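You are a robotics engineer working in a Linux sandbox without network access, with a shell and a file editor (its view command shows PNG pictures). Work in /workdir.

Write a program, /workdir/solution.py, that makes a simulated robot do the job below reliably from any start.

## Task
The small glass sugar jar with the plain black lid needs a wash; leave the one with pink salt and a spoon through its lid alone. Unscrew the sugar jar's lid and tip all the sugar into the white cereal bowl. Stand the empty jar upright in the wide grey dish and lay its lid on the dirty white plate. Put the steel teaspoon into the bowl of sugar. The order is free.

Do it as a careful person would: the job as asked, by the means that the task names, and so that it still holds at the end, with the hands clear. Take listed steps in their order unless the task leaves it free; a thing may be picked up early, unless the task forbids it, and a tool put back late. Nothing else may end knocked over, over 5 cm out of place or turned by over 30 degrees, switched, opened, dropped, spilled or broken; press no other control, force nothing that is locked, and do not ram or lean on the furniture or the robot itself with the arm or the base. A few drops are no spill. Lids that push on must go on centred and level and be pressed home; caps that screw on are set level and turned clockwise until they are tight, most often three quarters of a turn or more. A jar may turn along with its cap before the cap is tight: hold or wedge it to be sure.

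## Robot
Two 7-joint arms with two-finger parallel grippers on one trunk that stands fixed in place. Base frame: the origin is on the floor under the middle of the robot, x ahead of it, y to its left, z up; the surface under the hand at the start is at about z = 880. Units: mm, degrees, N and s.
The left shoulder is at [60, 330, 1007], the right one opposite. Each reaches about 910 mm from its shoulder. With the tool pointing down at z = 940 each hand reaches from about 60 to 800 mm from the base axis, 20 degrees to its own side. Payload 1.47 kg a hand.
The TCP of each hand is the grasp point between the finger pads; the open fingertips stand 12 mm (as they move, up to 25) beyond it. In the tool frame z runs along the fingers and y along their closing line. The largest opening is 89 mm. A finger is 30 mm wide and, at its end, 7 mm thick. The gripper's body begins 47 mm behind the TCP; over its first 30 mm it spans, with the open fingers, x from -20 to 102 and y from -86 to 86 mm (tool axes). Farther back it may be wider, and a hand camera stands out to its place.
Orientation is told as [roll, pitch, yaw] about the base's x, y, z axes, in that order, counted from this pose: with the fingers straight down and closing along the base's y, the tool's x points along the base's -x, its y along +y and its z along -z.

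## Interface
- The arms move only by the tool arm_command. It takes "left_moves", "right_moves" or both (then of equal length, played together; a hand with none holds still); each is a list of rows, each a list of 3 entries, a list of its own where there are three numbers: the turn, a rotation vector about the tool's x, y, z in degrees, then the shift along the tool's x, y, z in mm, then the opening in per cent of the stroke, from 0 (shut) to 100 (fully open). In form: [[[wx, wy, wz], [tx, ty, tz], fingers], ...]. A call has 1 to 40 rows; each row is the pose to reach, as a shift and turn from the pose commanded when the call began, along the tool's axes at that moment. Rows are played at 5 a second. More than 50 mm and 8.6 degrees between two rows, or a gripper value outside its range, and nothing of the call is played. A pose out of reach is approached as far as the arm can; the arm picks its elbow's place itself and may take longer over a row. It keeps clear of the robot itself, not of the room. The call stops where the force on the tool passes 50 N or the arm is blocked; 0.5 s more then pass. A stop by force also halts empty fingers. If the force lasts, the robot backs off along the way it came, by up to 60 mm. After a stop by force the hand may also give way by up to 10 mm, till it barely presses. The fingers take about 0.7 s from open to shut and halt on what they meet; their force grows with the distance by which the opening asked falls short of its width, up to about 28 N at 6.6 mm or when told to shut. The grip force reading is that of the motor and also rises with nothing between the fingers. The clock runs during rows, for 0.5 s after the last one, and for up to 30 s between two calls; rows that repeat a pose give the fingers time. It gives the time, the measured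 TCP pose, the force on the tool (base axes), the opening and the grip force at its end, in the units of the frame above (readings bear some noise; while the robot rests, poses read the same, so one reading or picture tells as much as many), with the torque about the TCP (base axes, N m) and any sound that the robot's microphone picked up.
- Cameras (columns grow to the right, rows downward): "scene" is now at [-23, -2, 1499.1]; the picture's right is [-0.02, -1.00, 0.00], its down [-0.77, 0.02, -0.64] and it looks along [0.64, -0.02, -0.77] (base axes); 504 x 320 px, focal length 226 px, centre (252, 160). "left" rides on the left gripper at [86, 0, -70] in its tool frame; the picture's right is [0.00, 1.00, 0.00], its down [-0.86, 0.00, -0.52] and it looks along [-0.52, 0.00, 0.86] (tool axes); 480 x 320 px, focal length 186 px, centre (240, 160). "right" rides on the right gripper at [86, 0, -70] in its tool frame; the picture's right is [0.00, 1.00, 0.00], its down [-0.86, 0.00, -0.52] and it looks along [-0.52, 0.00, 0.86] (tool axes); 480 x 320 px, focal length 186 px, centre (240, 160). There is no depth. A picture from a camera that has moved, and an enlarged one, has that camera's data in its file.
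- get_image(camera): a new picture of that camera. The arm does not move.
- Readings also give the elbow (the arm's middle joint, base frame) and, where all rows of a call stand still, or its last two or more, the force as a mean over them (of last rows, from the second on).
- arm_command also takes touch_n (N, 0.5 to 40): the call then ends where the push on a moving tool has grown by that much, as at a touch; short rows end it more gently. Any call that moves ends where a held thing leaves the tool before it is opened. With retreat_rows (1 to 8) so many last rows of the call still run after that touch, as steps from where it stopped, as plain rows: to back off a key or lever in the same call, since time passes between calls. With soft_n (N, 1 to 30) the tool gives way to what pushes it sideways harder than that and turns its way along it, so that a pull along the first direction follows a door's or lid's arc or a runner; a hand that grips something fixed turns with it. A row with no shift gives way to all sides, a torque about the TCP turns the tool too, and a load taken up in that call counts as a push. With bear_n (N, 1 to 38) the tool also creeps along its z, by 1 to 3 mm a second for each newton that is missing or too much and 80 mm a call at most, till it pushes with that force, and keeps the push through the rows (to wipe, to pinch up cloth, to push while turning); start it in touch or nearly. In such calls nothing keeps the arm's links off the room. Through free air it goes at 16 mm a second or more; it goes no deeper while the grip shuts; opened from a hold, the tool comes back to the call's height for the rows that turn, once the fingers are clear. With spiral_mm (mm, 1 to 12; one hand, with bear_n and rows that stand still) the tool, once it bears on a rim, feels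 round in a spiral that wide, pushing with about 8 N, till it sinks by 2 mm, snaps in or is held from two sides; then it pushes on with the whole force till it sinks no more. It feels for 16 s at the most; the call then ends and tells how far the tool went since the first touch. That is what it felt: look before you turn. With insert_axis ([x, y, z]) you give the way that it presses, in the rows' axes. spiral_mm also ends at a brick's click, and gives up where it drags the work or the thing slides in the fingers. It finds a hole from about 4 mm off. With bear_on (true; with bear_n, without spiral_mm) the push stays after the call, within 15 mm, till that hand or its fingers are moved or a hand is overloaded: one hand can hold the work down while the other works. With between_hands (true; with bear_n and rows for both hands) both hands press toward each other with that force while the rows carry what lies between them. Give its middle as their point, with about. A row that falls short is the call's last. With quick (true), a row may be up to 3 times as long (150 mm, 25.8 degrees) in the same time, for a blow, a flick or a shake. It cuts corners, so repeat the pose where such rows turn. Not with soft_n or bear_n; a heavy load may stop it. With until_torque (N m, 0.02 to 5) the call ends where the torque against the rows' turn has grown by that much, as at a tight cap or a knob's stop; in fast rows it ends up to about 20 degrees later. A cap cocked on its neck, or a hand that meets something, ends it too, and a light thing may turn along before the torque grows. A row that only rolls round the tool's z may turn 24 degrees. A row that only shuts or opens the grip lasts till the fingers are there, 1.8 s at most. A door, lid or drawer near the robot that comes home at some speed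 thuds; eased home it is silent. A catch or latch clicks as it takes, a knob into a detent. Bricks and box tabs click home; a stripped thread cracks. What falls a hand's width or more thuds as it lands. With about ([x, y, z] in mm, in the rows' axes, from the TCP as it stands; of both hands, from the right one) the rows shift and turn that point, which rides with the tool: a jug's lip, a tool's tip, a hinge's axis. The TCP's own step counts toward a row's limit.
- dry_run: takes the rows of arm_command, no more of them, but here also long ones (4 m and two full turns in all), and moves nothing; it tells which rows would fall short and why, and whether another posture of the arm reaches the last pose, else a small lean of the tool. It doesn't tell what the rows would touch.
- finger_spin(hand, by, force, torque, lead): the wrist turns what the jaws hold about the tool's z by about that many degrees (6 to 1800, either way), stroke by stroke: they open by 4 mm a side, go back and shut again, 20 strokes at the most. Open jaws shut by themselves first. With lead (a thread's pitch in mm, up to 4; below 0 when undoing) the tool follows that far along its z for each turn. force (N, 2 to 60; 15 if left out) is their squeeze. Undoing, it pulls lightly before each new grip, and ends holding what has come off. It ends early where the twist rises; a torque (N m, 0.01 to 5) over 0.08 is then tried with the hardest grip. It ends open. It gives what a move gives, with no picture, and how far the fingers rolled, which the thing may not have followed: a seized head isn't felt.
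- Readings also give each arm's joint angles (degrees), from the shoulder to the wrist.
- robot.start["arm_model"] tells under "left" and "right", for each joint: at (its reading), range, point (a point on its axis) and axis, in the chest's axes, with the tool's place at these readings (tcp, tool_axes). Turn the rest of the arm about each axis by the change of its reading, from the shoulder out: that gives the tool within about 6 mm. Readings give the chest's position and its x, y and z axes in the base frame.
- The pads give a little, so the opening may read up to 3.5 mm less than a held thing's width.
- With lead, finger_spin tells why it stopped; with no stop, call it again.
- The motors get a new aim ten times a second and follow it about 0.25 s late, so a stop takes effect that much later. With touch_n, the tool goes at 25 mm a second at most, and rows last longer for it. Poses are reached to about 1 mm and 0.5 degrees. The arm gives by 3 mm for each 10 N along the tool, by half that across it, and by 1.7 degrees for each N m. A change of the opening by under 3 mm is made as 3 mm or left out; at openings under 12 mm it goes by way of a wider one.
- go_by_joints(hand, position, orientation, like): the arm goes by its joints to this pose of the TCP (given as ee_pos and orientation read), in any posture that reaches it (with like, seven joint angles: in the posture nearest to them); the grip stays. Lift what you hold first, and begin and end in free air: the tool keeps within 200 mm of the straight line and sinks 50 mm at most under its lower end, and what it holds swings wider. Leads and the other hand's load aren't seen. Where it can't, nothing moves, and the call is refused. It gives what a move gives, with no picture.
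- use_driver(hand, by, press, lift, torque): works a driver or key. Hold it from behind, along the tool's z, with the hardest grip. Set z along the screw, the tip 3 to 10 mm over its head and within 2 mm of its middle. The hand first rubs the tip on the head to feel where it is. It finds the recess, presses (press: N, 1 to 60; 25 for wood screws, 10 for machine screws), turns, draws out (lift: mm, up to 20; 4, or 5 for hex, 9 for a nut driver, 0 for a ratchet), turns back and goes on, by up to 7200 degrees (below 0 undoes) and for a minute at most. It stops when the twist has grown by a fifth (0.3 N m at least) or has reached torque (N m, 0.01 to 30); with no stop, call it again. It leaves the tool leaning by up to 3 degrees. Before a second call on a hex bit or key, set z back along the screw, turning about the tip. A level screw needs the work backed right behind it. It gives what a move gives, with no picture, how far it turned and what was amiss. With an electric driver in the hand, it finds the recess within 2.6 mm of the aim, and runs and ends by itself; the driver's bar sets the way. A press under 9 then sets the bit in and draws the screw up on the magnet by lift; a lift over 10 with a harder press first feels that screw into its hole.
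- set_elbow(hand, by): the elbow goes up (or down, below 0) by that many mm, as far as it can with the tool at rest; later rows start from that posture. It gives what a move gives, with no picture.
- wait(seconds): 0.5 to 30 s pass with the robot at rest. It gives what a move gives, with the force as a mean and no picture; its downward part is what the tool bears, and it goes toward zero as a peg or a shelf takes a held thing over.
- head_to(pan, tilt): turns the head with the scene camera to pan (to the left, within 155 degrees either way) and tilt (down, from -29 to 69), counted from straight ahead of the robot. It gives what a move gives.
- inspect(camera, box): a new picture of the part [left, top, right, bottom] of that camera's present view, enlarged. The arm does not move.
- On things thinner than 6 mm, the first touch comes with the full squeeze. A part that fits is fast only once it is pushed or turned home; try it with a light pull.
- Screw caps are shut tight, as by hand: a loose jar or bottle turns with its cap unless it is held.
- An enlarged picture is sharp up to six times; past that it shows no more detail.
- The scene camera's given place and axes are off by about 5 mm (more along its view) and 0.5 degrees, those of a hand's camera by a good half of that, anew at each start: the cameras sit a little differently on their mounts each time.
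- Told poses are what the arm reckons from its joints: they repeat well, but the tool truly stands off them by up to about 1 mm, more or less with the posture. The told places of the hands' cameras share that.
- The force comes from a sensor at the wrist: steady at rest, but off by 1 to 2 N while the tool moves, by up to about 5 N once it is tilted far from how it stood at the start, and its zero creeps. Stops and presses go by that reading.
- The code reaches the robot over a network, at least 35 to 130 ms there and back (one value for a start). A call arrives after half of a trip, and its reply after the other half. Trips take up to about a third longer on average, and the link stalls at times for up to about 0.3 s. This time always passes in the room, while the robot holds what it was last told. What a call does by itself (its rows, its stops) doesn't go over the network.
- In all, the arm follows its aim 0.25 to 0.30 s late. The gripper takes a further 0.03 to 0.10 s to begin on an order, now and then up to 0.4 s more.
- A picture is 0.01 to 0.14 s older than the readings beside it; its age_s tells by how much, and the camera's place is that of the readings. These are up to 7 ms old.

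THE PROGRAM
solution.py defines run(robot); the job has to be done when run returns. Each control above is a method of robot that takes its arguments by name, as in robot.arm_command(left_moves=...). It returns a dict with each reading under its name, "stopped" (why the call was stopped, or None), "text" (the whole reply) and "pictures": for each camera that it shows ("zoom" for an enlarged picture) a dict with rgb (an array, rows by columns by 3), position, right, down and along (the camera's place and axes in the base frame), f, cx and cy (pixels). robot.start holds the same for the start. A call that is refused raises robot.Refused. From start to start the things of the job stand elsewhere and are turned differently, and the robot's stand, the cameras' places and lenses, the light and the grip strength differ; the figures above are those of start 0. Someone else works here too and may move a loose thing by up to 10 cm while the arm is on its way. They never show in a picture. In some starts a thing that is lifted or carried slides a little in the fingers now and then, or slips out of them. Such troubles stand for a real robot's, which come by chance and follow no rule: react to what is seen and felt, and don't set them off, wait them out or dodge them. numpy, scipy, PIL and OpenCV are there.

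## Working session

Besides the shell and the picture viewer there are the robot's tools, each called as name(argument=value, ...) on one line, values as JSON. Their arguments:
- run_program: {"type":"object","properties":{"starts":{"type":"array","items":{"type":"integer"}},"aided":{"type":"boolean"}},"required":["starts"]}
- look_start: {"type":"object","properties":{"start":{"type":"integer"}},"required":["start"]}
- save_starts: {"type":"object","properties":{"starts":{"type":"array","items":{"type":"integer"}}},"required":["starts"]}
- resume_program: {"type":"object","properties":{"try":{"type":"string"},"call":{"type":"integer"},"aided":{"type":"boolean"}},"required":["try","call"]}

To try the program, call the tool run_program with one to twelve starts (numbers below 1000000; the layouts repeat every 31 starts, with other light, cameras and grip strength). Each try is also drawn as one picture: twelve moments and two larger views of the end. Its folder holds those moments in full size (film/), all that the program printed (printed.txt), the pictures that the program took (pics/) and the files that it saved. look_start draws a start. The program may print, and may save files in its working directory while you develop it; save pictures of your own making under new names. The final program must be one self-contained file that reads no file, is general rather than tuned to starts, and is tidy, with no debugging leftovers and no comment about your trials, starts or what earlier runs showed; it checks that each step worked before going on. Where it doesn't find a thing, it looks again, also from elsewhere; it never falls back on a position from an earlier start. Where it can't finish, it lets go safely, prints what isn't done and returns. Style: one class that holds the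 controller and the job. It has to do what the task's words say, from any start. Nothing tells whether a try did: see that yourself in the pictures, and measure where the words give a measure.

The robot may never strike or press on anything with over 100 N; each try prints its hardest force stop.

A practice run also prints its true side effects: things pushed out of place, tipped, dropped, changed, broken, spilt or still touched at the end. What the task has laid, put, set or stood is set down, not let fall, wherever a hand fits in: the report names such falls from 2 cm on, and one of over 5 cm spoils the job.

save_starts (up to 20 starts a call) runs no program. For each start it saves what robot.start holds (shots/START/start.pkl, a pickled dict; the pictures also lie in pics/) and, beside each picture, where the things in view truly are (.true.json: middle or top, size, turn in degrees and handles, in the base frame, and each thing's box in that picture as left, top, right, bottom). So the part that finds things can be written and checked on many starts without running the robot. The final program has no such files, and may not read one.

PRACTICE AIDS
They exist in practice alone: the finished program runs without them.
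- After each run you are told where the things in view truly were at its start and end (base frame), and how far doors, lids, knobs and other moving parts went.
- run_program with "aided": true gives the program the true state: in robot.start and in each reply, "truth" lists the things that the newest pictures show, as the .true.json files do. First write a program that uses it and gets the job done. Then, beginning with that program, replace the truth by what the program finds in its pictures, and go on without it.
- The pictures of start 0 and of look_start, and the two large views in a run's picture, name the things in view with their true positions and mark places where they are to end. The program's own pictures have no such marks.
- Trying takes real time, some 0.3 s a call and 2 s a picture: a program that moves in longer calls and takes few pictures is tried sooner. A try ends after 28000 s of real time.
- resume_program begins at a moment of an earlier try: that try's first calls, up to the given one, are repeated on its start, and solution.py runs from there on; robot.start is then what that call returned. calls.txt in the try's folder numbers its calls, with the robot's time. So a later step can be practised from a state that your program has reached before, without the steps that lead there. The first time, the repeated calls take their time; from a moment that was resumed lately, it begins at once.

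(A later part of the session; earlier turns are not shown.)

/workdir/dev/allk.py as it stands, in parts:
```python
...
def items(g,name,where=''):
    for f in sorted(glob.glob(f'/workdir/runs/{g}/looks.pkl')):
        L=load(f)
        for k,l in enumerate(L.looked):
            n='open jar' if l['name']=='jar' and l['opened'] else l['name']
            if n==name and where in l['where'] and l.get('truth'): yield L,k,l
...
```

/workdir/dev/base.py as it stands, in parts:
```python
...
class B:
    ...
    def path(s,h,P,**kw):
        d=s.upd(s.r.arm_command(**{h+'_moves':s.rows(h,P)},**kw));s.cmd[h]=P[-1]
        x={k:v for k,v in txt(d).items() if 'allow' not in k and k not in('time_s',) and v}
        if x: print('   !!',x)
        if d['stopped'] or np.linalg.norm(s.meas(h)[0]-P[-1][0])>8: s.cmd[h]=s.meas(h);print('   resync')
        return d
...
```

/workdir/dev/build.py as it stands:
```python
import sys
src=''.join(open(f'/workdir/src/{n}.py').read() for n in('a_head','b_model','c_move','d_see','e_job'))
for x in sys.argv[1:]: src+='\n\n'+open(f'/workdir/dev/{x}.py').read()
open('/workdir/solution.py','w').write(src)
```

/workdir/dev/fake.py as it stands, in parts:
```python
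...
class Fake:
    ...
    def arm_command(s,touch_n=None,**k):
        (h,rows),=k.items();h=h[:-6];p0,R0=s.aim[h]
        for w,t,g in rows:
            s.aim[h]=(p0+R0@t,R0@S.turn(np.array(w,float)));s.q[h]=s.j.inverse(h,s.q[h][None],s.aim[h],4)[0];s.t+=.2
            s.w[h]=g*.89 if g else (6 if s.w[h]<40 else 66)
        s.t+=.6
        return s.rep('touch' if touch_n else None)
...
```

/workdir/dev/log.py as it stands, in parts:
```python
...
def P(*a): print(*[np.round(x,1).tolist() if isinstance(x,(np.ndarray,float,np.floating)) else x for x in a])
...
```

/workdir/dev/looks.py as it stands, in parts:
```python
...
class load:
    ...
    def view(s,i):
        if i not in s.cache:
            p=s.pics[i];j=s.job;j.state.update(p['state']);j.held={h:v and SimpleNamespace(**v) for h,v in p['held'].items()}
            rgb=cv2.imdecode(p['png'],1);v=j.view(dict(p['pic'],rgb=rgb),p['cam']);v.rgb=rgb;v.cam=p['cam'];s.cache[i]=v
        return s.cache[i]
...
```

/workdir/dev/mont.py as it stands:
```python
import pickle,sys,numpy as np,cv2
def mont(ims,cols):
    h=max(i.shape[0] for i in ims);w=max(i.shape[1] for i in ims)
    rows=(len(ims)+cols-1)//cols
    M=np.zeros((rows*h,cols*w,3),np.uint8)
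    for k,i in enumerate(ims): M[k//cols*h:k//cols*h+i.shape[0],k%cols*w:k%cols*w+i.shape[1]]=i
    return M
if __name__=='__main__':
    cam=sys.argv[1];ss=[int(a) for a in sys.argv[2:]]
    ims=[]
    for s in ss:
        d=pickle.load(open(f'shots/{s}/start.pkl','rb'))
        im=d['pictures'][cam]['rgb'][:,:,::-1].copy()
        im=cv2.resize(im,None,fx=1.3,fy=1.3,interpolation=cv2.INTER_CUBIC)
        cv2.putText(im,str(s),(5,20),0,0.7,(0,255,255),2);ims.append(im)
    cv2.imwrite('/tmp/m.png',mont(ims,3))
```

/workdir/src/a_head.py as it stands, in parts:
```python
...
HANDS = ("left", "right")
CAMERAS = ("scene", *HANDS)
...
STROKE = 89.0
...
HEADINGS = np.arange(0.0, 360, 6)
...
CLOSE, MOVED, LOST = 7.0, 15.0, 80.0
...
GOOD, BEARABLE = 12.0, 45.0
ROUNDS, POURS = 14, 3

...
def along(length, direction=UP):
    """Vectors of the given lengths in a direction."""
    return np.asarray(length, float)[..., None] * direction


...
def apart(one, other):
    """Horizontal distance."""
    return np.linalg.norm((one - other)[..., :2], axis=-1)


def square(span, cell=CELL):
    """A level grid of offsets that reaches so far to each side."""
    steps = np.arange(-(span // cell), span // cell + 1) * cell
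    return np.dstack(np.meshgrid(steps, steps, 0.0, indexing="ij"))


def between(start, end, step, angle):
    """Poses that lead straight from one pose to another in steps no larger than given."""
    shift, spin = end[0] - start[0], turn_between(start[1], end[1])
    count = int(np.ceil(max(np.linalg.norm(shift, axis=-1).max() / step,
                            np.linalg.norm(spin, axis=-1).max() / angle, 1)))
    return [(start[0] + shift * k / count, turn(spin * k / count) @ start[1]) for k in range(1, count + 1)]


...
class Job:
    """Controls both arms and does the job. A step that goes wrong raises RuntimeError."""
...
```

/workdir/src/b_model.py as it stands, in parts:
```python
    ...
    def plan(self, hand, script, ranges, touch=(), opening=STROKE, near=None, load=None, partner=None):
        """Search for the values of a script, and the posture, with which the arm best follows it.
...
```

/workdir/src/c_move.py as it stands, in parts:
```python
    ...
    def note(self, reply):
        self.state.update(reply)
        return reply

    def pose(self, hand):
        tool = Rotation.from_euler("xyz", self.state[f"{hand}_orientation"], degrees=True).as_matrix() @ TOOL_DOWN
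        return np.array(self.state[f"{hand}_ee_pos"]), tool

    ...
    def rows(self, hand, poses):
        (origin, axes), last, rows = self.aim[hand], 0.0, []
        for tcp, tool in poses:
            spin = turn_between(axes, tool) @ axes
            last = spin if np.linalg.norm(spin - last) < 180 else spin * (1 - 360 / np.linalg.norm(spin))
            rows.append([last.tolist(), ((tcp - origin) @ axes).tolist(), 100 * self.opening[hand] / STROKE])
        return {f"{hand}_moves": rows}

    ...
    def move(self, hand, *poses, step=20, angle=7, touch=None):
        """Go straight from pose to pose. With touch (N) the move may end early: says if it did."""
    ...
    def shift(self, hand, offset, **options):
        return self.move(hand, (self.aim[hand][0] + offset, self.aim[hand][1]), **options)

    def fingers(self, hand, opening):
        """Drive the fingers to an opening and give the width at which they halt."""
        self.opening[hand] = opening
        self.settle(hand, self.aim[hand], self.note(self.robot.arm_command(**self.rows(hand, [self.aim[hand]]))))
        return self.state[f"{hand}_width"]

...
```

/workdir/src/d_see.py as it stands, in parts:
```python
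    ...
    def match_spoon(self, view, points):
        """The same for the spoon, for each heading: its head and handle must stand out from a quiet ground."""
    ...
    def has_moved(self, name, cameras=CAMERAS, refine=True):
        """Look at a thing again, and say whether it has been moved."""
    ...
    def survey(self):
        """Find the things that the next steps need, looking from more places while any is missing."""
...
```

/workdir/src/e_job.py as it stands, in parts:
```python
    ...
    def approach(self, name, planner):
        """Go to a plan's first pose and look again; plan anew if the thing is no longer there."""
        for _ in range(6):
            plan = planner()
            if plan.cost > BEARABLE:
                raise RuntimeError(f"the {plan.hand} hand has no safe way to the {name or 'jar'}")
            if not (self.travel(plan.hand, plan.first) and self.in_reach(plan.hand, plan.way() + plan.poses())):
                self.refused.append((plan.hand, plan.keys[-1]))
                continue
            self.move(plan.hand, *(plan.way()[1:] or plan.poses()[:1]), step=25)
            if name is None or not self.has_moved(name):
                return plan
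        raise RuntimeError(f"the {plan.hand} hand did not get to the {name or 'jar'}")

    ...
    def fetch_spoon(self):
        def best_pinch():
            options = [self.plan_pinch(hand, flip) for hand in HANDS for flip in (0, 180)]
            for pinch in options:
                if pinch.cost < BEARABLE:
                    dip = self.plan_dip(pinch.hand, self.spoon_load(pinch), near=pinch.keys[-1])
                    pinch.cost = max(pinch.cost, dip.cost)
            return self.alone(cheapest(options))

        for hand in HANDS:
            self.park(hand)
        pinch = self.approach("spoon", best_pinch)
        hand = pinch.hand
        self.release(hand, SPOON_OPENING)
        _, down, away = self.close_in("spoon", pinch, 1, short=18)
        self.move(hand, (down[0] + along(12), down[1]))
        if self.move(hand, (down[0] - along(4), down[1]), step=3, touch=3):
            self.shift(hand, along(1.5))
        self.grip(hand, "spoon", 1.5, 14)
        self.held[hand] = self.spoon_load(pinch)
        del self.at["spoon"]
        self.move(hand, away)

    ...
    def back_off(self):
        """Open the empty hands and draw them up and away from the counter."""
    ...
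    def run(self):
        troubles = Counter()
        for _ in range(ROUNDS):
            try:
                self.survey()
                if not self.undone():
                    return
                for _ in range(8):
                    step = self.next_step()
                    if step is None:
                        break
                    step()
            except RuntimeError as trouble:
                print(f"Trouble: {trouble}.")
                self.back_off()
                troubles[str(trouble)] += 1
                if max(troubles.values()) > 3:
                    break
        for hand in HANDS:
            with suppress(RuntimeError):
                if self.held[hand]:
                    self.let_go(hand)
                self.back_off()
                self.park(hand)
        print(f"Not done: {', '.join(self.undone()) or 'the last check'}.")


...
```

```bash
cd /workdir && cat > dev/spv.py <<'E'
import sys,glob,builtins;sys.path[:0]=['/workdir','/workdir/dev']
from looks import *
pr=builtins.print
for f in sorted(glob.glob(f'/workdir/runs/{sys.argv[1]}/looks.pkl')):
    L=load(f)
    for k,l in enumerate(L.looked):
        if l['name']=='spoon' and ('approach' in l['where'] or 'survey' in l['where']) and l['score']<float(sys.argv[2]):
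            out=[]
            for i in l['ids']:
                v=L.view(i);pts=l['place']+square(120);fit,seen=L.job.match_spoon(v,pts)
                m=apart(pts,l['place'])<16;h=np.abs((HEADINGS-l['heading']+180)%360-180)<10
                out.append('%s%s %.2f/%.2f'%(v.cam[0],'z' if v.f>300 else '',fit[h][:,m].max(),seen[48,48]))
            pr(L.name,k,l['where'],'%.2f'%l['score'],out,flush=True)
E
cd dev && python spv.py '01[6-9]_*' 0.62
```

```text
016_start0 23 fetch_spoon/approach 0.51 ['s 0.71/0.97', 'l 0.90/1.00', 'r 0.88/1.00']
016_start10 23 fetch_spoon/approach 0.47 ['s 0.66/0.91', 'l 0.85/1.00', 'r 0.60/0.94']
016_start11 23 fetch_spoon/approach 0.46 ['s 0.67/0.86', 'l 0.39/0.99', 'r 0.72/1.00']
016_start14 23 fetch_spoon/approach 0.34 ['s 0.51/0.77', 'l 0.28/0.87', 'r 1.00/1.00']
016_start14 32 fetch_spoon/approach 0.59 ['s 0.57/0.84', 'l 1.02/1.00', 'r 0.89/1.00']
016_start20 48 fetch_spoon/approach 0.61 ['s 0.88/1.00', 'l 0.84/1.00', 'r 0.89/1.00']
016_start3 27 fetch_spoon/approach 0.50 ['s 0.72/1.00', 'l 0.21/0.96', 'r 0.87/1.00']
016_start7 23 fetch_spoon/approach 0.47 ['s 0.68/1.00', 'l 0.70/1.00', 'r 0.58/1.00']
016_start7 32 fetch_spoon/approach 0.59 ['s 0.78/1.00', 'l 0.78/1.00', 'r 0.84/1.00']
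016_start8 27 fetch_spoon/approach 0.43 ['s 0.82/0.99', 'l 0.43/0.91', 'r 0.78/1.00']
016_start9 27 fetch_spoon/approach 0.35 ['s 0.54/0.98', 'l -0.00/0.98', 'r 0.92/1.00']
017_start43 26 survey 0.41 ['sz 0.00/0.00', 'l 0.00/0.63', 'r 0.86/1.00']
017_start43 27 survey 0.58 ['sz 0.00/0.00', 'l 0.00/0.62', 'r 0.85/1.00', 'l 0.96/1.00']
017_start50 24 survey 0.62 ['sz 0.77/1.00', 'l 0.72/1.00', 'r 0.68/1.00']
017_start55 37 survey 0.60 ['sz 0.80/1.00', 'l 0.45/1.00', 'r 0.88/1.00']
018_start70 48 survey 0.39 ['sz 0.59/1.00', 'l 0.25/1.00', 'r 0.54/1.00']
018_start70 49 survey 0.48 ['sz 0.57/1.00', 'l 0.25/1.00', 'r 0.54/1.00', 'l 0.61/1.00', 'r 0.68/1.00']
018_start70 55 survey 0.57 ['sz 0.58/1.00', 'l 0.20/1.00', 'r 0.47/1.00']
018_start70 61 survey 0.60 ['sz 0.58/1.00', 'l 0.23/1.00', 'r 0.52/1.00']
018_start70 67 survey 0.61 ['sz 0.59/1.00', 'l 0.25/1.00', 'r 0.49/1.00']
018_start71 29 survey 0.61 ['sz 0.60/1.00', 'l 0.59/1.00', 'r 0.95/1.00']
019_start67 25 fetch_spoon/approach 0.61 ['s 0.55/0.95', 'l 0.01/0.95', 'r 0.77/1.00']
019_start67 43 fetch_spoon/approach 0.32 ['s 0.13/0.88', 'l 0.10/1.00', 'r 0.88/1.00']
019_start67 50 fetch_spoon/approach 0.35 ['s 0.13/0.93', 'l 0.20/1.00', 'r 0.87/1.00']
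019_start67 57 fetch_spoon/approach 0.35 ['s 0.10/0.88', 'l 0.21/1.00', 'r 0.88/1.00']
019_start67 64 fetch_spoon/approach 0.41 ['s 0.25/0.88', 'l 0.23/1.00', 'r 0.89/1.00']
019_start70 30 fetch_spoon/approach 0.61 ['s 0.36/0.98', 'l 0.26/0.95', 'r 0.71/1.00']
019_start75 24 survey 0.51 ['sz 0.86/1.00', 'l 0.04/1.00', 'r 0.88/1.00']
```

```bash
cd /workdir; ls dev; sed -n 183,232p runs/019_start67/calls.txt | cut -c1-160
```

```text
aid.py
allk.py
base.py
build.py
carve_run.py
cmp.py
data.py
e1.py
e2.py
e3.py
e4.py
e5.py
e6.py
ev.sh
fake.py
fus.py
fus2.py
fus_cache.py
inh.py
kin.py
log.py
log.txt
looks.py
mont.py
rect.py
sag.py
spv.py
summ.py
sv.py
t1.py
t10.py
t11.py
t12.py
t13.py
t14.py
t15.py
t16.py
t17.py
t18.py
t19.py
t2.py
t3.py
t4.py
t5.py
t6.py
t7.py
t8.py
t9.py
tab.py
v.py
183 248.2 s get_image
184 248.3 s get_image
185 248.4 s get_image
186 250.8 s arm_command
187 251.9 s arm_command
188 252.0 s get_image
189 253.5 s arm_command
190 253.6 s get_image
191 255.0 s arm_command
192 257.0 s arm_command
193 257.8 s arm_command
194 259.0 s arm_command
195 260.0 s arm_command
196 261.4 s arm_command
197 262.6 s arm_command
198 264.3 s go_by_joints
199 266.1 s go_by_joints
200 267.2 s head_to
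201 267.2 s get_image
202 267.4 s inspect
203 267.4 s get_image
204 267.5 s get_image
205 276.7 s go_by_joints
206 278.5 s go_by_joints
207 278.6 s dry_run
208 279.3 s arm_command
209 279.4 s get_image
210 279.5 s get_image
211 279.6 s get_image
212 281.7 s arm_command
213 283.9 s arm_command
214 285.1 s arm_command
215 286.6 s go_by_joints
216 288.2 s go_by_joints
217 289.3 s head_to
218 289.3 s get_image
219 289.4 s inspect
220 289.5 s get_image
221 289.6 s get_image
222 297.3 s go_by_joints
223 299.1 s go_by_joints
224 299.2 s dry_run
225 300.0 s arm_command
226 300.0 s get_image
227 300.1 s get_image
228 300.2 s get_image
229 302.5 s arm_command
230 303.9 s arm_command
231 305.2 s arm_command
232 306.8 s go_by_joints
```

```bash
cd /workdir && cp -r src src_019 && python - <<'E'
import re
p='src/e_job.py';s=open(p).read()
s=s.replace('''            if name is None or not self.has_moved(name):
                return plan
''','''            cameras = [plan.hand] if name == "spoon" else CAMERAS  # From afar, the spoon shows too faintly.
            if name is None or not self.has_moved(name, cameras):
                return plan
''')
s=s.replace('''                self.back_off()
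                troubles[str(trouble)] += 1
''','''                self.back_off()
                self.doubt = {name: max(doubt, MOVED) for name, doubt in self.doubt.items()}
                troubles[str(trouble)] += 1
''')
open(p,'w').write(s)
E
cat > dev/res.py <<'E'
RES=eval(open('/workdir/dev/res.txt').read())
_run0=run
class _R:
    def __init__(s,r):
        s.r=r;d=pickle.load(open(f'/workdir/runs/{RES[0]}/looks.pkl','rb'))['start']
        now=r.wait(seconds=0.5);s.start={**d,**now,'arm_model':d['arm_model'],'pictures':{},'head pan, tilt':d['head pan, tilt']}
    def __getattr__(s,k): return getattr(s.r,k)
_jr=Job.run
def _jr2(s):
    for h in HANDS: s.opening[h]=s.state[h+'_width']
    s.opened=RES[1].get('opened',False)
    s.back_off();s.survey();s.__dict__.update(RES[1]);_jr(s)
Job.run=_jr2
def run(robot): _run0(_R(robot))
E
echo "('019_start67',dict(opened=True,poured=True,pours=1))" > dev/res.txt; cat dev/aid.py; python dev/build.py log aid res; sed -n 160,182p runs/019_start67/calls.txt
```

```text
import pickle
NAMES={'jar':'sugar jar','bowl':'cereal bowl','dish':'pasta bowl','plate':'lunch plate','spoon':'teaspoon','lid':'sugar jar lid'}
def _truth(s,d):
    tr=d.get('truth') or []
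    T=s.__dict__.setdefault('T',{})
    for t in (tr['things'] if isinstance(tr,dict) else tr):
        o=T.get(t['name']);T[t['name']]=t
        n={v:k for k,v in NAMES.items()}.get(t['name'])
        if o and n and n in s.at and apart(np.array(o['centre']),np.array(t['centre']))>8 and apart(s.at[n],np.array(t['centre']))>12:
            P('!! MOVED',n,o['centre'],t['centre'],t.get('tilt'),'t',s.state['time_s'],'hand dist before',[round(np.linalg.norm(p-o['centre'])) for p in s.__dict__.get('lastp',[])],'after',[round(np.linalg.norm(s.pose(h)[0]-o['centre'])) for h in HANDS],[f.name for f in traceback.extract_stack()[-7:-2]])
    s.lastp=[s.pose(h)[0] for h in HANDS]
    return T
_note0=Job.note
def note(s,d):
    _note0(s,d);_truth(s,d)
    for h in HANDS:
        if s.held[h] and 'time_s' in d and NAMES[s.held[h].name] in [t['name'] for t in d.get('truth') or []]:
            t=s.T[NAMES[s.held[h].name]];p,R=s.pose(h);P('        inhand',s.held[h].name,(np.array(t['centre'])-p)@R,t.get('tilt'),s.state[h+'_width'])
    return d
Job.note=note
_find=Job.find
def find(s,name,views,centre,span):
    f=_find(s,name,views,centre,span)
    if 'T' not in s.__dict__: _truth(s,s.robot.start)
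    for r in REPLIES: _truth(s,r)
    REPLIES.clear()
    t=s.T.get(NAMES[name]);LOOKED[-1]['truth']=t
    if t:
        c=np.array(t['centre'],float);e=apart(f.place,c);dh=(f.heading-t['yaw']+180)%360-180 if name=='spoon' else 0
        bad=f.score<FOUND+.05 or e>(12 if name in('jar','lid','spoon') else 22) or abs(dh)>10
        P('!! poor' if bad else '        true',name,'err',(f.place-c)[:2],dh,'score %.2f shown %.2f'%(f.score,f.shown),len(LOOKED)-1,LOOKED[-1]['where'])
        if bad and TRUST: f.place=np.r_[c[:2],f.place[2]];f.heading=t['yaw'];f.score=1
    return f
Job.find=find
TRUST=False
160 216.9 s arm_command
161 218.8 s arm_command
162 219.6 s arm_command
163 220.8 s arm_command
164 221.8 s arm_command
165 222.7 s dry_run
166 224.3 s arm_command
167 225.8 s wait
168 227.0 s arm_command
169 228.7 s arm_command
170 230.1 s arm_command
171 231.6 s go_by_joints
172 233.2 s go_by_joints
173 234.8 s go_by_joints
174 235.9 s head_to
175 236.0 s get_image
176 236.0 s inspect
177 236.1 s get_image
178 236.2 s get_image
179 245.6 s go_by_joints
180 247.4 s go_by_joints
181 247.4 s dry_run
182 248.2 s arm_command
```

resume_program(try="019_start67", call=173, aided=true)

```text
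start 67: the program ran to its end; ended at 339 s after 86 calls; force stops 0; side effects: none; picture: runs/020_start67/film.png
truly, at the start (base frame, mm): sugar jar middle [468.0, -6.0, 932.0], turned -95.0 degrees; cereal bowl middle [628.0, 11.0, 914.0], turned 7.0 degrees; pasta bowl middle [451.0, -431.0, 902.0], turned -11.0 degrees; sugar jar lid middle [468.0, -6.0, 981.0], turned -95.0 degrees; lunch plate middle [705.0, 250.0, 890.0], turned -90.0 degrees; teaspoon middle [700.0, -147.0, 887.0], turned 29.0 degrees
truly, at the end (base frame, mm): sugar jar middle [448.0, -437.0, 939.0], turned -167.0 degrees; cereal bowl middle [628.0, 11.0, 914.0], turned 7.0 degrees; pasta bowl middle [451.0, -431.0, 902.0], turned -11.0 degrees; sugar jar lid middle [706.0, 250.0, 896.0], turned -84.0 degrees; lunch plate middle [705.0, 250.0, 890.0], turned -90.0 degrees; teaspoon middle [660.0, 11.0, 924.0], turned -179.0 degrees; lid middle [630.0, 388.0, 996.0], turned -60.0 degrees
truly, parts that move: cutlery drawer slides from 0 (shut) to 420 (open) mm: 0 at the start, 0 to 0 on the way, 0 at the end; tea drawer slides from 0 (shut) to 420 (open) mm: 0 at the start, 0 to 0 on the way, 0 at the end; kettle switch turns from 0 (shut) to 14 (open) degrees: 0 at the start, 0 to 0 on the way, 0 at the end; toaster browning dial turns from 0 (shut) to 250 (open) degrees: 100 at the start, 100 to 100 on the way, 100 at the end; toaster lever slides from 0 (shut) to 76 (open) mm: -0 at the start, -0 to -0 on the way, -0 at the end; utensil drawer slides from 0 (shut) to 420 (open) mm: 0 at the start, 0 to 0 on the way, 0 at the end; spray bottle trigger turns from 0 (shut) to 20 (open) degrees: -0 at the start, -0 to -0 on the way, -0 at the end; kettle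 lid turns from 0 (shut) to 82 (open) degrees: -0 at the start, -0 to -0 on the way, -0 at the end
```

```bash
cd /workdir && grep -v "plan plan\|route" runs/020_start67/log.txt | cut -c1-190 | grep -v "survey" | tail -60
```

```text
    279.3 approach right [623.3, -178.8, 996.6] F [0.3, -0.2, 0.0] T [0.03, 0.05, -0.01] w 30.0 0.0 
      find 11 spoon fetch_spoon/approach [640.7, -163.3, 880.0] 60.0 score 0.96 shown 1.00 off 10.4 0.4s
        true spoon err [2.7, 1.7] 2.0 score 0.96 shown 1.00 11 fetch_spoon/approach
      use spoon/r:2 [3.3, 0.7, 12.2] [-2, 25, 20, 96, -6, 58, -42]
    280.6 release right [623.3, -178.9, 996.5] F [0.1, -0.1, 0.0] T [0.01, 0.02, -0.01] w 30.0 0.0 
    281.6 close_in right [628.6, -176.8, 960.3] F [0.1, -0.3, -0.2] T [0.04, 0.04, 0.0] w 30.0 0.1 
      find 12 spoon fetch_spoon/close_in [643.3, -161.1, 880.0] 60.0 score 0.76 shown 0.95 off 3.4 0.4s
        true spoon err [5.3, 3.9] 2.0 score 0.76 shown 0.95 12 fetch_spoon/close_in
    283.1 close_in right [634.7, -175.0, 925.3] F [0.3, -0.2, 0.2] T [0.02, 0.05, -0.01] w 30.0 0.1 
      find 13 spoon fetch_spoon/close_in [643.0, -160.7, 880.0] 59.9 score 0.71 shown 0.79 off 3.4 0.4s
        true spoon err [5.0, 4.3] 1.9 score 0.71 shown 0.79 13 fetch_spoon/close_in
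    284.4 fetch_spoon right [634.8, -175.3, 919.3] F [-0.1, -0.2, -0.3] T [0.02, -0.01, 0.0] w 30.0 0.1 
    286.4 fetch_spoon right [634.5, -174.9, 905.7] F [-0.5, -0.3, 0.4] T [0.06, -0.03, -0.01] w 30.0 0.1 touch
    287.2 shift right [634.4, -174.9, 907.2] F [-0.2, -0.5, -0.4] T [0.08, -0.02, -0.01] w 30.0 0.1 
    288.4 grip right [635.4, -175.1, 912.4] F [-0.1, -0.2, 6.0] T [-0.1, 0.11, -0.03] w 2.9 25.0 
!! stopped 289.4 stopped in row 2 (right hand): the held thing left the tool; the commanded pose is now the measured one
        inhand spoon [10.5, -6.2, 41.3] 177 0.0
        inhand spoon [10.5, -6.1, 41.2] 176 0.0
Trouble: the spoon slipped out of the right hand.
    292.1 release right [633.4, -175.4, 928.6] F [-0.3, 0.0, -0.3] T [-0.01, -0.03, -0.01] w 30.0 0.0 
    293.7 shift right [633.6, -175.9, 993.7] F [0.1, -0.4, 0.3] T [0.05, 0.01, -0.01] w 30.0 0.1 
    294.9 shift right [603.6, -184.0, 1034.0] F [0.0, -0.3, -0.4] T [0.06, 0.01, 0.0] w 30.0 0.0 
    309.6 approach right [623.1, -175.6, 996.3] F [-0.2, -0.2, -0.2] T [0.03, -0.02, -0.01] w 30.0 0.1 
      find 20 spoon fetch_spoon/approach [636.1, -161.4, 880.0] 60.0 score 1.00 shown 1.00 off 8.3 0.5s
        true spoon err [2.1, -0.4] -1.0 score 1.00 shown 1.00 20 fetch_spoon/approach
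      use spoon/r:2 [0.7, -0.3, 12.1] [1, 25, 18, 95, -8, 60, -46]
    311.0 release right [623.1, -175.6, 996.3] F [-0.3, -0.1, -0.3] T [0.01, -0.03, -0.01] w 30.0 0.0 
    312.0 close_in right [626.5, -174.3, 960.5] F [0.1, -0.6, 0.1] T [0.09, 0.02, -0.02] w 30.0 0.0 
      find 21 spoon fetch_spoon/close_in [638.3, -158.5, 880.0] 60.0 score 0.80 shown 0.97 off 3.6 0.5s
        true spoon err [4.3, 2.5] -1.0 score 0.80 shown 0.97 21 fetch_spoon/close_in
    313.6 close_in right [629.1, -171.5, 924.9] F [0.7, -0.4, 0.1] T [0.07, 0.11, 0.0] w 30.0 0.0 
      find 22 spoon fetch_spoon/close_in [638.5, -158.3, 880.0] 60.0 score 0.76 shown 0.79 off 3.9 0.5s
        true spoon err [4.5, 2.7] -1.0 score 0.76 shown 0.79 22 fetch_spoon/close_in
    314.9 fetch_spoon right [630.0, -171.7, 918.3] F [0.5, -0.1, -0.1] T [0.02, 0.07, 0.0] w 30.0 0.0 
    316.9 fetch_spoon right [630.0, -172.3, 904.8] F [-0.1, 0.0, 0.5] T [0.02, 0.04, 0.0] w 30.0 0.4 touch
    317.7 shift right [629.8, -172.3, 905.8] F [0.0, -0.2, -0.4] T [0.03, 0.02, 0.01] w 30.0 0.0 
    318.9 grip right [629.8, -172.3, 905.9] F [0.2, -0.3, -0.3] T [0.04, 0.05, 0.0] w 7.6 27.8 
        inhand spoon [12.6, 0.4, 18.4] 177 7.6
    319.9 fetch_spoon right [629.2, -172.0, 928.2] F [0.2, -0.4, -0.2] T [0.04, 0.04, -0.03] w 7.6 27.9 
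        inhand spoon [11.8, -0.4, 18.8] 140 7.6
    325.9 approach right [651.9, 11.2, 1027.1] F [0.0, -1.0, -0.4] T [0.12, -0.02, 0.09] w 7.6 28.0 
      find 23 bowl dip_spoon/approach [628.5, 10.4, 880.0]  score 0.90 shown 2.17 off 3.1 0.1s
        true bowl err [0.5, -0.6] 0 score 0.90 shown 2.17 23 dip_spoon/approach
      use bowl/r:2 [-180.0, 38.1, 61.5, -10.8] [9, 27, 29, 97, -57, 38, -108]
        inhand spoon [11.0, 0.5, 18.1] 140 7.6
    327.6 dip_spoon right [653.7, 10.3, 977.1] F [0.0, 0.0, -0.2] T [0.0, 0.0, 0.0] w 7.6 27.9 
        inhand spoon [11.7, -0.4, 17.7] 140 7.6
    329.2 dip_spoon right [653.5, 10.2, 957.2] F [0.1, -0.4, 0.8] T [0.01, -0.03, 0.04] w 7.6 27.9 
    330.4 release right [653.5, 10.2, 957.1] F [-0.2, 0.0, -0.1] T [-0.01, -0.04, 0.01] w 30.0 0.2 
    332.1 dip_spoon right [623.8, 8.8, 1056.7] F [-0.1, -0.1, -0.1] T [0.01, -0.02, 0.01] w 30.0 0.1 
    333.3 release right [623.8, 9.2, 1056.9] F [-0.2, -0.2, 0.0] T [0.03, -0.03, 0.01] w 88.8 0.1 
!! handle 0.72 controls ['0.18', '0.11'] pic 24
Done 339.0
```

```bash
cd /workdir && python - <<'E'
p='src/e_job.py';s=open(p).read()
s=s.replace('''        if self.move(hand, (down[0] - along(4), down[1]), step=3, touch=3):
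            self.shift(hand, along(1.5))
''','''        self.move(hand, (down[0] - along(4), down[1]), step=3, touch=3)
''')
open(p,'w').write(s)
E
python dev/build.py log aid res
```

```text
(no output)
```

resume_program(try="019_start67", call=173, aided=true)

```text
start 67: the program ran to its end; ended at 340 s after 85 calls; force stops 0; side effects: none; picture: runs/021_start67/film.png
truly, at the start (base frame, mm): sugar jar middle [468.0, -6.0, 932.0], turned -95.0 degrees; cereal bowl middle [628.0, 11.0, 914.0], turned 7.0 degrees; pasta bowl middle [451.0, -431.0, 902.0], turned -11.0 degrees; sugar jar lid middle [468.0, -6.0, 981.0], turned -95.0 degrees; lunch plate middle [705.0, 250.0, 890.0], turned -90.0 degrees; teaspoon middle [700.0, -147.0, 887.0], turned 29.0 degrees
truly, at the end (base frame, mm): sugar jar middle [448.0, -437.0, 939.0], turned -167.0 degrees; cereal bowl middle [628.0, 11.0, 914.0], turned 7.0 degrees; pasta bowl middle [451.0, -431.0, 902.0], turned -11.0 degrees; sugar jar lid middle [706.0, 250.0, 896.0], turned -84.0 degrees; lunch plate middle [705.0, 250.0, 890.0], turned -90.0 degrees; teaspoon middle [659.0, 13.0, 923.0], turned -179.0 degrees; lid middle [630.0, 388.0, 996.0], turned -60.0 degrees
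truly, parts that move: cutlery drawer slides from 0 (shut) to 420 (open) mm: 0 at the start, 0 to 0 on the way, 0 at the end; tea drawer slides from 0 (shut) to 420 (open) mm: 0 at the start, 0 to 0 on the way, 0 at the end; kettle switch turns from 0 (shut) to 14 (open) degrees: 0 at the start, 0 to 0 on the way, 0 at the end; spray bottle trigger turns from 0 (shut) to 20 (open) degrees: -0 at the start, -0 to -0 on the way, -0 at the end; kettle lid turns from 0 (shut) to 82 (open) degrees: -0 at the start, -0 to -0 on the way, -0 at the end
```

```bash
cd /workdir && grep -v "plan plan\|route" runs/021_start67/log.txt | cut -c1-190 | grep -v "survey" | tail -32
```

```text
    296.4 shift right [604.4, -184.4, 1032.9] F [-0.1, -0.3, -0.2] T [0.04, -0.01, -0.02] w 30.0 0.3 
    310.6 approach right [624.2, -178.9, 995.7] F [0.1, -0.3, -0.1] T [0.04, 0.02, 0.0] w 30.0 0.0 
      find 20 spoon fetch_spoon/approach [637.9, -164.5, 880.0] 61.9 score 0.99 shown 1.00 off 9.4 0.5s
        true spoon err [2.9, 0.5] -1.1 score 0.99 shown 1.00 20 fetch_spoon/approach
      use spoon/r:2 [0.7, -0.3, 12.1] [-2, 26, 21, 95, -10, 61, -48]
    312.0 release right [624.2, -178.9, 995.8] F [0.0, -0.1, -0.1] T [0.02, 0.01, 0.0] w 30.0 0.1 
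    313.0 close_in right [627.6, -177.3, 960.0] F [0.0, -0.5, 0.0] T [0.08, 0.03, 0.01] w 30.0 0.1 
      find 21 spoon fetch_spoon/close_in [639.4, -161.5, 880.0] 61.1 score 0.78 shown 0.96 off 3.4 0.5s
        true spoon err [4.4, 3.5] -1.9 score 0.78 shown 0.96 21 fetch_spoon/close_in
    314.5 close_in right [632.1, -175.8, 923.7] F [0.4, -0.2, -0.3] T [0.03, 0.08, -0.01] w 30.0 0.0 
      find 22 spoon fetch_spoon/close_in [639.8, -162.4, 880.0] 60.3 score 0.74 shown 0.80 off 2.9 0.5s
        true spoon err [4.8, 2.6] -2.7 score 0.74 shown 0.80 22 fetch_spoon/close_in
    315.8 fetch_spoon right [631.8, -175.7, 918.0] F [-0.4, 0.0, -0.2] T [0.01, -0.04, 0.01] w 30.0 0.1 
    317.8 fetch_spoon right [632.2, -175.1, 904.7] F [-0.1, -0.3, 0.2] T [0.04, 0.06, 0.0] w 30.0 0.3 touch
    318.8 grip right [632.2, -175.1, 904.8] F [0.1, -0.2, 0.5] T [0.05, 0.04, 0.0] w 7.2 28.1 
        inhand spoon [10.3, 0.4, 17.0] 177 7.2
    319.8 fetch_spoon right [631.6, -176.1, 928.8] F [0.2, -0.2, -0.1] T [0.02, 0.05, -0.03] w 7.2 27.3 
        inhand spoon [10.6, -0.3, 17.1] 177 7.2
        inhand spoon [9.8, -0.3, 17.7] 139 7.2
    326.6 approach right [652.0, 12.1, 1026.0] F [0.1, 0.1, -0.4] T [-0.01, 0.0, 0.0] w 7.2 27.8 
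      find 23 bowl dip_spoon/approach [625.8, 13.0, 880.0]  score 0.93 shown 2.13 off 0.9 0.1s
        true bowl err [-2.2, 2.0] 0 score 0.93 shown 2.13 23 dip_spoon/approach
      use bowl/r:2 [-180.0, 38.1, 59.5, -13.0] [3, 29, 38, 97, -62, 41, -106]
        inhand spoon [10.0, 0.3, 17.3] 139 7.2
    328.2 dip_spoon right [651.4, 13.7, 976.8] F [0.2, -0.2, -0.3] T [0.02, 0.02, 0.02] w 7.2 27.8 
        inhand spoon [10.4, -0.5, 17.7] 139 7.2
    329.8 dip_spoon right [651.5, 13.5, 956.4] F [-0.1, 0.0, 0.1] T [0.0, 0.0, 0.0] w 7.2 27.9 
    330.8 release right [651.5, 13.5, 956.4] F [-0.2, -0.1, 0.1] T [0.01, -0.01, 0.0] w 30.0 0.2 
    332.6 dip_spoon right [621.6, 12.1, 1055.6] F [0.0, -0.7, -0.1] T [0.07, -0.01, 0.05] w 30.0 0.0 
    333.8 release right [621.5, 12.5, 1056.1] F [0.2, -0.3, 0.0] T [0.02, 0.02, 0.01] w 88.8 0.1 
!! handle 0.72 controls ['0.19', '0.11'] pic 24
Done 339.6
```

```bash
cd /workdir && grep -v "plan plan\|route" runs/021_start67/log.txt | cut -c1-190 | grep -v "survey" | head -28; ls runs/021_start67/pics | grep png | tr '\n' ' '
```

```text
    281.6 approach right [622.9, -178.4, 997.2] F [-0.1, 0.0, -0.5] T [-0.01, -0.02, -0.01] w 30.0 0.0 
      find 11 spoon fetch_spoon/approach [640.8, -163.3, 880.0] 60.0 score 0.98 shown 1.00 off 10.4 0.4s
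        true spoon err [2.8, 1.7] 2.0 score 0.98 shown 1.00 11 fetch_spoon/approach
      use spoon/r:2 [3.3, 0.7, 12.2] [-2, 25, 19, 96, -6, 58, -41]
    282.9 release right [622.9, -178.4, 997.1] F [0.0, 0.1, -0.3] T [-0.03, 0.0, 0.0] w 30.0 0.1 
    283.9 close_in right [629.0, -176.7, 960.8] F [-0.2, -0.2, 0.0] T [0.03, 0.0, -0.01] w 30.0 0.1 
      find 12 spoon fetch_spoon/close_in [642.8, -161.1, 880.0] 60.0 score 0.77 shown 0.95 off 3.0 0.4s
        true spoon err [4.8, 3.9] 2.0 score 0.77 shown 0.95 12 fetch_spoon/close_in
    285.4 close_in right [634.5, -175.0, 925.1] F [0.3, -0.1, 0.5] T [0.0, 0.05, -0.01] w 30.0 0.0 
      find 13 spoon fetch_spoon/close_in [641.3, -162.5, 880.0] 59.9 score 0.72 shown 0.79 off 0.9 0.4s
        true spoon err [3.3, 2.5] 1.9 score 0.72 shown 0.79 13 fetch_spoon/close_in
    286.7 fetch_spoon right [634.2, -175.0, 919.1] F [0.2, -0.2, -0.2] T [0.03, 0.04, 0.01] w 30.0 0.0 
    288.7 fetch_spoon right [634.6, -175.0, 905.6] F [-0.2, 0.1, 0.3] T [0.01, 0.02, 0.01] w 30.0 0.1 touch
    289.9 grip right [634.7, -175.1, 905.7] F [0.2, -0.5, 0.1] T [0.03, 0.01, 0.01] w 7.2 27.4 
!! stopped 291.1 stopped in row 2 (right hand): the held thing left the tool; the commanded pose is now the measured one
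        inhand spoon [7.6, -3.8, 41.6] 176 0.0
        inhand spoon [7.7, -4.0, 41.5] 176 0.0
Trouble: the spoon slipped out of the right hand.
    293.8 release right [634.0, -176.0, 928.9] F [0.4, 0.0, -0.4] T [0.0, 0.06, -0.01] w 30.0 0.0 
    295.2 shift right [633.8, -176.3, 993.4] F [0.2, 0.2, -0.6] T [-0.03, 0.04, 0.0] w 30.0 0.0 
    296.4 shift right [604.4, -184.4, 1032.9] F [-0.1, -0.3, -0.2] T [0.04, -0.01, -0.02] w 30.0 0.3 
    310.6 approach right [624.2, -178.9, 995.7] F [0.1, -0.3, -0.1] T [0.04, 0.02, 0.0] w 30.0 0.0 
      find 20 spoon fetch_spoon/approach [637.9, -164.5, 880.0] 61.9 score 0.99 shown 1.00 off 9.4 0.5s
        true spoon err [2.9, 0.5] -1.1 score 0.99 shown 1.00 20 fetch_spoon/approach
      use spoon/r:2 [0.7, -0.3, 12.1] [-2, 26, 21, 95, -10, 61, -48]
    312.0 release right [624.2, -178.9, 995.8] F [0.0, -0.1, -0.1] T [0.02, 0.01, 0.0] w 30.0 0.1 
    313.0 close_in right [627.6, -177.3, 960.0] F [0.0, -0.5, 0.0] T [0.08, 0.03, 0.01] w 30.0 0.1 
      find 21 spoon fetch_spoon/close_in [639.4, -161.5, 880.0] 61.1 score 0.78 shown 0.96 off 3.4 0.5s
207_scene.png 208_zoom.png 209_left.png 210_right.png 214_left.png 222_right.png 226_scene.png 228_scene.png 229_zoom.png 230_left.png 231_right.png 237_right.png 240_right.png 242_right.png 255_scene.png 256_zoom.png 257_left.png 258_right.png 263_right.png 266_right.png 268_right.png 277_scene.png 278_left.png 279_right.png 285_right.png 290_scene.png 291_zoom.png 292_left.png 293_right.png 
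```

```bash
cd /workdir && grep -H "Trouble\|left the tool" runs/*/log.txt | sed 's/runs\///; s/\/log.txt//' | cut -c1-150 | grep -v "no longer\|^00" | tail -70
```

```text
016_start14:!! stopped 222.5 stopped in row 5 (right hand): the held thing left the tool; the commanded pose is now the measured one
017_start35:!! stopped 224.3 stopped in row 2 (right hand): the held thing left the tool; the commanded pose is now the measured one
017_start35:Trouble: the spoon slipped out of the right hand.
017_start43:Trouble: the right arm found no way.
017_start48:!! stopped 147.8 stopped in row 5 (right hand): the held thing left the tool; the commanded pose is now the measured one
017_start48:Trouble: the jar slipped out of the right hand.
017_start55:Trouble: the right arm found no way.
017_start55:Trouble: the right arm found no way.
018_start67:!! stopped 137.2 stopped in row 2 (right hand): the held thing left the tool; the commanded pose is now the measured one
018_start67:Trouble: the right hand fell short: stopped in row 2 (right hand): the held thing left the tool; the commanded pose is now the measured on
018_start70:!! stopped 232.1 stopped in row 10 (right hand): the held thing left the tool; the commanded pose is now the measured one
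018_start70:Trouble: the spoon slipped out of the right hand.
018_start70:Trouble: the right hand missed the spoon.
018_start70:Trouble: the right hand has no safe way to the spoon.
018_start70:Trouble: the right hand has no safe way to the spoon.
018_start70:Trouble: the right hand has no safe way to the spoon.
018_start70:Trouble: the right hand has no safe way to the spoon.
018_start73:Trouble: the right hand missed the spoon.
019_start67:!! stopped 224.3 stopped in row 6 (right hand): the held thing left the tool; the commanded pose is now the measured one
019_start67:Trouble: the spoon slipped out of the right hand.
019_start67:!! stopped 259.0 stopped in row 1 (right hand): the held thing left the tool; the commanded pose is now the measured one
019_start67:Trouble: the right hand missed the spoon.
019_start74:Trouble: the spoon was moved.
019_start79:Trouble: the right hand fell short: out of reach.
019_start81:!! stopped 137.3 stopped in row 5 (right hand): the held thing left the tool; the commanded pose is now the measured one
019_start81:Trouble: the jar slipped out of the right hand.
020_start67:!! stopped 289.4 stopped in row 2 (right hand): the held thing left the tool; the commanded pose is now the measured one
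020_start67:Trouble: the spoon slipped out of the right hand.
021_start67:!! stopped 291.1 stopped in row 2 (right hand): the held thing left the tool; the commanded pose is now the measured one
021_start67:Trouble: the spoon slipped out of the right hand.
```

```bash
cd /workdir && grep -B7 -A22 "left the tool" runs/019_start81/log.txt | cut -c1-170 | grep -v "survey"; echo; grep -B6 -A6 "left the tool" runs/017_start48/log.txt | cut -c1-170; echo; grep -B8 -A8 "fell short" runs/019_start79/log.txt | cut -c1-190; grep -h -i "slip\|left the tool" runs/0*/printed.txt | sort | uniq -c | sort -rn | head -20 | cut -c1-200
```

```text
        true jar err [-1.3, 0.0] 0 score 0.63 shown 1.00 14 hold_jar/close_in
    129.9 hold_jar right [444.0, -77.2, 957.2] F [0.6, 0.2, 0.4] T [0.01, 0.13, -0.06] w 88.8 0.0 
    131.5 grip right [444.1, -77.2, 957.4] F [0.7, 0.4, 0.4] T [0.01, 0.13, -0.07] w 65.1 28.2 
        inhand jar [-21.0, 1.0, 14.3] 0 65.1
    132.5 lift_jar right [443.7, -77.5, 979.4] F [0.6, 0.2, -1.2] T [0.0, 0.14, -0.05] w 65.1 28.3 
      plan plan_pour right cost 7.4 [-22.3, -1.0, -0.4, 15.5, 18.1, 95.9, 3.2] [-19, -8, 50, 129, -92, 43, 76] 1.5s
      plan plan_pour right cost 6.5 [-62.3, -1.0, 2.3, -5.6, 9.8, 85.9, -27.7] [6, 37, 58, 90, -87, 122, 81] 1.5s
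!! stopped 137.3 stopped in row 5 (right hand): the held thing left the tool; the commanded pose is now the measured one
        inhand jar [-123.5, 0.7, 45.1] 0 0.0
        inhand jar [-123.6, 0.9, 45.0] 0 0.0
Trouble: the jar slipped out of the right hand.
    140.1 release right [443.5, -77.7, 1063.4] F [0.7, 0.3, 0.4] T [0.0, 0.14, -0.08] w 30.0 0.2 
    141.3 shift right [430.3, -72.8, 1118.0] F [0.8, 0.2, 0.7] T [0.03, 0.19, -0.06] w 30.0 0.1 
    142.5 shift right [404.6, -89.5, 1158.4] F [0.7, 0.4, 0.3] T [-0.01, 0.14, -0.1] w 30.0 0.1 
      route right 1 [191]
      plan plan_side left cost 1.7 [-107.6, 67.1] [-10, 22, 39, 117, 73, 61, -130] 0.3s
      plan plan_pour left cost 7.0 [-92.9, -0.3, -4.4, -15.4, 22.1, 85.5, -37.8] [-12, 28, 46, 97, 64, 53, -64] 1.4s
      plan plan_side left cost 28835.9 [-62.1, 33.3, 3.3, 16.6] [67, 81, -5, 22, 1, 5, 3] 1.3s
      plan plan_side right cost 1.7 [89.8, 63.4] [-29, 0, 34, 140, 82, 73, -138] 0.3s
      plan plan_pour right cost 8.5 [94.8, 1.0, -4.3, 1.1, 18.5, 84.6, 23.1] [-50, 21, 58, 109, 58, 72, -70] 1.5s

    141.5 grip right [407.3, -135.3, 958.0] F [-0.2, -1.0, 2.5] T [-0.05, 0.09, 0.1] w 65.5 27.8 
        inhand jar [-21.6, -0.3, 15.9] 0 65.5
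    142.5 lift_jar right [407.3, -135.6, 979.5] F [0.4, -1.1, -2.1] T [0.05, 0.04, 0.12] w 65.5 28.1 
      plan plan_pour right cost 3.1 [-19.2, -0.9, -0.5, -12.5, 14.6, 17.1, -43.3] [28, 36, 64, 99, -93, 112, 75] 1.8s
!! dry run refused right 142.5 ['row 10, 11 (row 10: the arm would meet the other arm; short by 17.0 mm and 18.0 degrees; no clear posture reaches the last pose from here
      plan plan_pour right cost 4.3 [6.6, -0.3, -0.5, -11.2, 21.5, 27.5, -38.9] [-2, 13, 75, 122, -96, 70, 71] 1.7s
!! stopped 147.8 stopped in row 5 (right hand): the held thing left the tool; the commanded pose is now the measured one
        inhand jar [-76.6, 60.7, 35.8] 0 0.0
Trouble: the jar slipped out of the right hand.
    149.0 release right [423.5, -82.2, 1016.0] F [0.2, -1.2, -0.2] T [0.08, 0.04, 0.17] w 30.0 0.1 
    150.2 shift right [409.7, -77.3, 1070.2] F [0.1, -0.7, 0.0] T [0.06, 0.06, 0.11] w 30.0 0.0 
    151.4 shift right [385.9, -95.0, 1110.5] F [0.3, -1.3, -0.3] T [0.08, 0.04, 0.16] w 30.0 0.1 
      route right 1 [197]

    163.2 pour right [430.6, 149.7, 1074.0] F [0.4, 0.1, -1.2] T [-0.02, 0.07, 0.0] w 64.2 28.3 
        inhand jar [-21.6, -0.4, 15.1] 161 64.2
    165.7 shake right [430.5, 148.9, 1073.5] F [0.2, -0.1, -1.0] T [-0.02, 0.09, 0.02] w 64.2 28.1 
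        inhand jar [-22.2, 0.5, 15.6] 2 64.2
    172.4 pour right [414.8, 155.5, 1062.0] F [-0.3, 0.2, -1.0] T [-0.02, 0.05, 0.03] w 64.2 27.8 
      plan plan_side right cost 1.4 [-76.1, 58.1, 4.1, 0.9] [-13, -7, 4, 147, -96, 61, 138] 1.5s
      plan plan_side right cost 1.5 [-110.6, 57.9, 8.4, 13.4] [-20, 15, 18, 120, -68, 93, 138] 1.4s
        inhand jar [-21.6, 0.8, 15.9] 2 64.2
Trouble: the right hand fell short: out of reach.
        inhand jar [-21.7, 0.8, 15.8] 2 64.2
      find 17 bowl survey [417.8, 154.5, 880.0]  score 1.18 shown 2.00 off 1.1 0.1s
        true bowl err [0.8, -1.5] 0 score 1.18 shown 2.00 17 survey
      find 18 dish survey [454.6, -575.9, 880.0]  score 0.74 shown 1.25 off 5.6 0.1s
        true dish err [4.6, 4.1] 0 score 0.74 shown 1.25 18 survey
      find 19 plate survey [702.5, 248.9, 880.0]  score 1.11 shown 1.89 off 2.8 0.1s
        true plate err [-2.5, -1.1] 0 score 1.11 shown 1.89 19 survey
      find 20 lid survey [698.0, 250.5, 886.0]  score 1.21 shown 1.87 off 1.2 0.0s
      2 Trying again: the jar slipped out of the right hand.
      2 Trying again: the jar slipped out of the left hand.
      2 !! stopped stopped in row 5 (right hand): the held thing left the tool; the commanded pose is now the measured one
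      1 Trying again: the spoon slipped out of the right hand.
      1 RuntimeError: the spoon slipped out of the right hand
      1 !! stopped stopped in row 6 (left hand): the held thing left the tool; the commanded pose is now the measured one
      1 !! stopped stopped in row 3 (right hand): the held thing left the tool; the commanded pose is now the measured one
      1 !! stopped stopped (left hand): the held thing left the tool; the commanded pose is now the measured one
      1 !! key 62.5 stopped (left hand) the held thing left the tool; the commanded pose is now the measured one
      1 !! key 33.0 stopped in row 6 (left hand) the held thing left the tool; the commanded pose is now the measured one
      1 !! key 159.9 stopped in row 5 (right hand) the held thing left the tool; the commanded pose is now the measured one
      1 !! key 149.5 stopped in row 5 (right hand) the held thing left the tool; the commanded pose is now the measured one
      1 !! key 132.1 stopped in row 3 (right hand) the held thing left the tool; the commanded pose is now the measured one
      1     raise RuntimeError(f"the {held.name} slipped out of the {hand} hand")
```

```bash
cd /workdir && python - <<'E'
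p='src/e_job.py';s=open(p).read()
s=s.replace("if max(troubles.values()) > 3:","if max(troubles.values()) >= REPEATS:")
open(p,'w').write(s)
p='src/a_head.py';s=open(p).read()
s=s.replace("ROUNDS, POURS = 14, 3","ROUNDS, REPEATS, POURS = 20, 6, 3")
open(p,'w').write(s)
E
cat > dev/fault.py <<'E'
import os,re
FAULT=eval(open('/workdir/dev/fault.txt').read())
_mv0=Job.move
def _key(robot):
    return tuple(np.round(robot.start['right_ee_pos']).astype(int))
def _drop(s,h):
    P('!! INJECT drop',s.held[h].name,s.pose(h)[0],s.state['time_s'])
    keep=s.opening[h];s.opening[h]=min(STROKE,s.state[h+'_width']+15);s.note(s.robot.arm_command(**s.rows(h,[s.aim[h]])));s.opening[h]=keep
    s.fingers(h,0.0)
def _mvf(s,h,*poses,**k):
    f=s.__dict__.get('fault')
    if f is None:
        m=re.search(r'start(\d+)',os.getcwd());n=int(m.group(1)) if m else None
        if n is None:
            c=int(open('/workdir/dev/fault.n').read());open('/workdir/dev/fault.n','w').write(str(c+1));n=c
        f=s.fault=list(FAULT[n%len(FAULT)]);P('!! FAULT',f,os.getcwd())
    stack='/'.join(x.name for x in traceback.extract_stack() if x.name in('unscrew','lay_lid','approach','set_down','dip_spoon','stand_jar','pour'))
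    if f and s.held[h] and s.held[h].name==f[0][0] and stack==f[0][1]:
        share=f.pop(0)[2]
        path=[p for a,b in zip((s.aim[h],)+poses,poses) for p in between(a,b,10,7)]
        n=int(share*len(path))
        if n: _mv0(s,h,*path[1:n:2],path[n-1],**k)
        _drop(s,h)
    return _mv0(s,h,*poses,**k)
Job.move=_mvf
E
cat > dev/fault.txt <<'E'
[[('lid','unscrew',0),('spoon','dip_spoon/approach',0.3)],
 [('lid','unscrew',1),('spoon','dip_spoon/approach',0.6)],
 [('lid','unscrew/lay_lid/approach',0.25),('spoon','dip_spoon/approach',0.8)],
 [('lid','unscrew/lay_lid/approach',0.5),('spoon','dip_spoon',0)],
 [('lid','unscrew/lay_lid/approach',0.8),('jar','stand_jar/approach',0.5)],
 [('lid','unscrew/lay_lid/set_down',0),('jar','stand_jar/set_down',0)]]
E
echo 0 > dev/fault.n; python dev/build.py log aid fault
```

```text
(no output)
```

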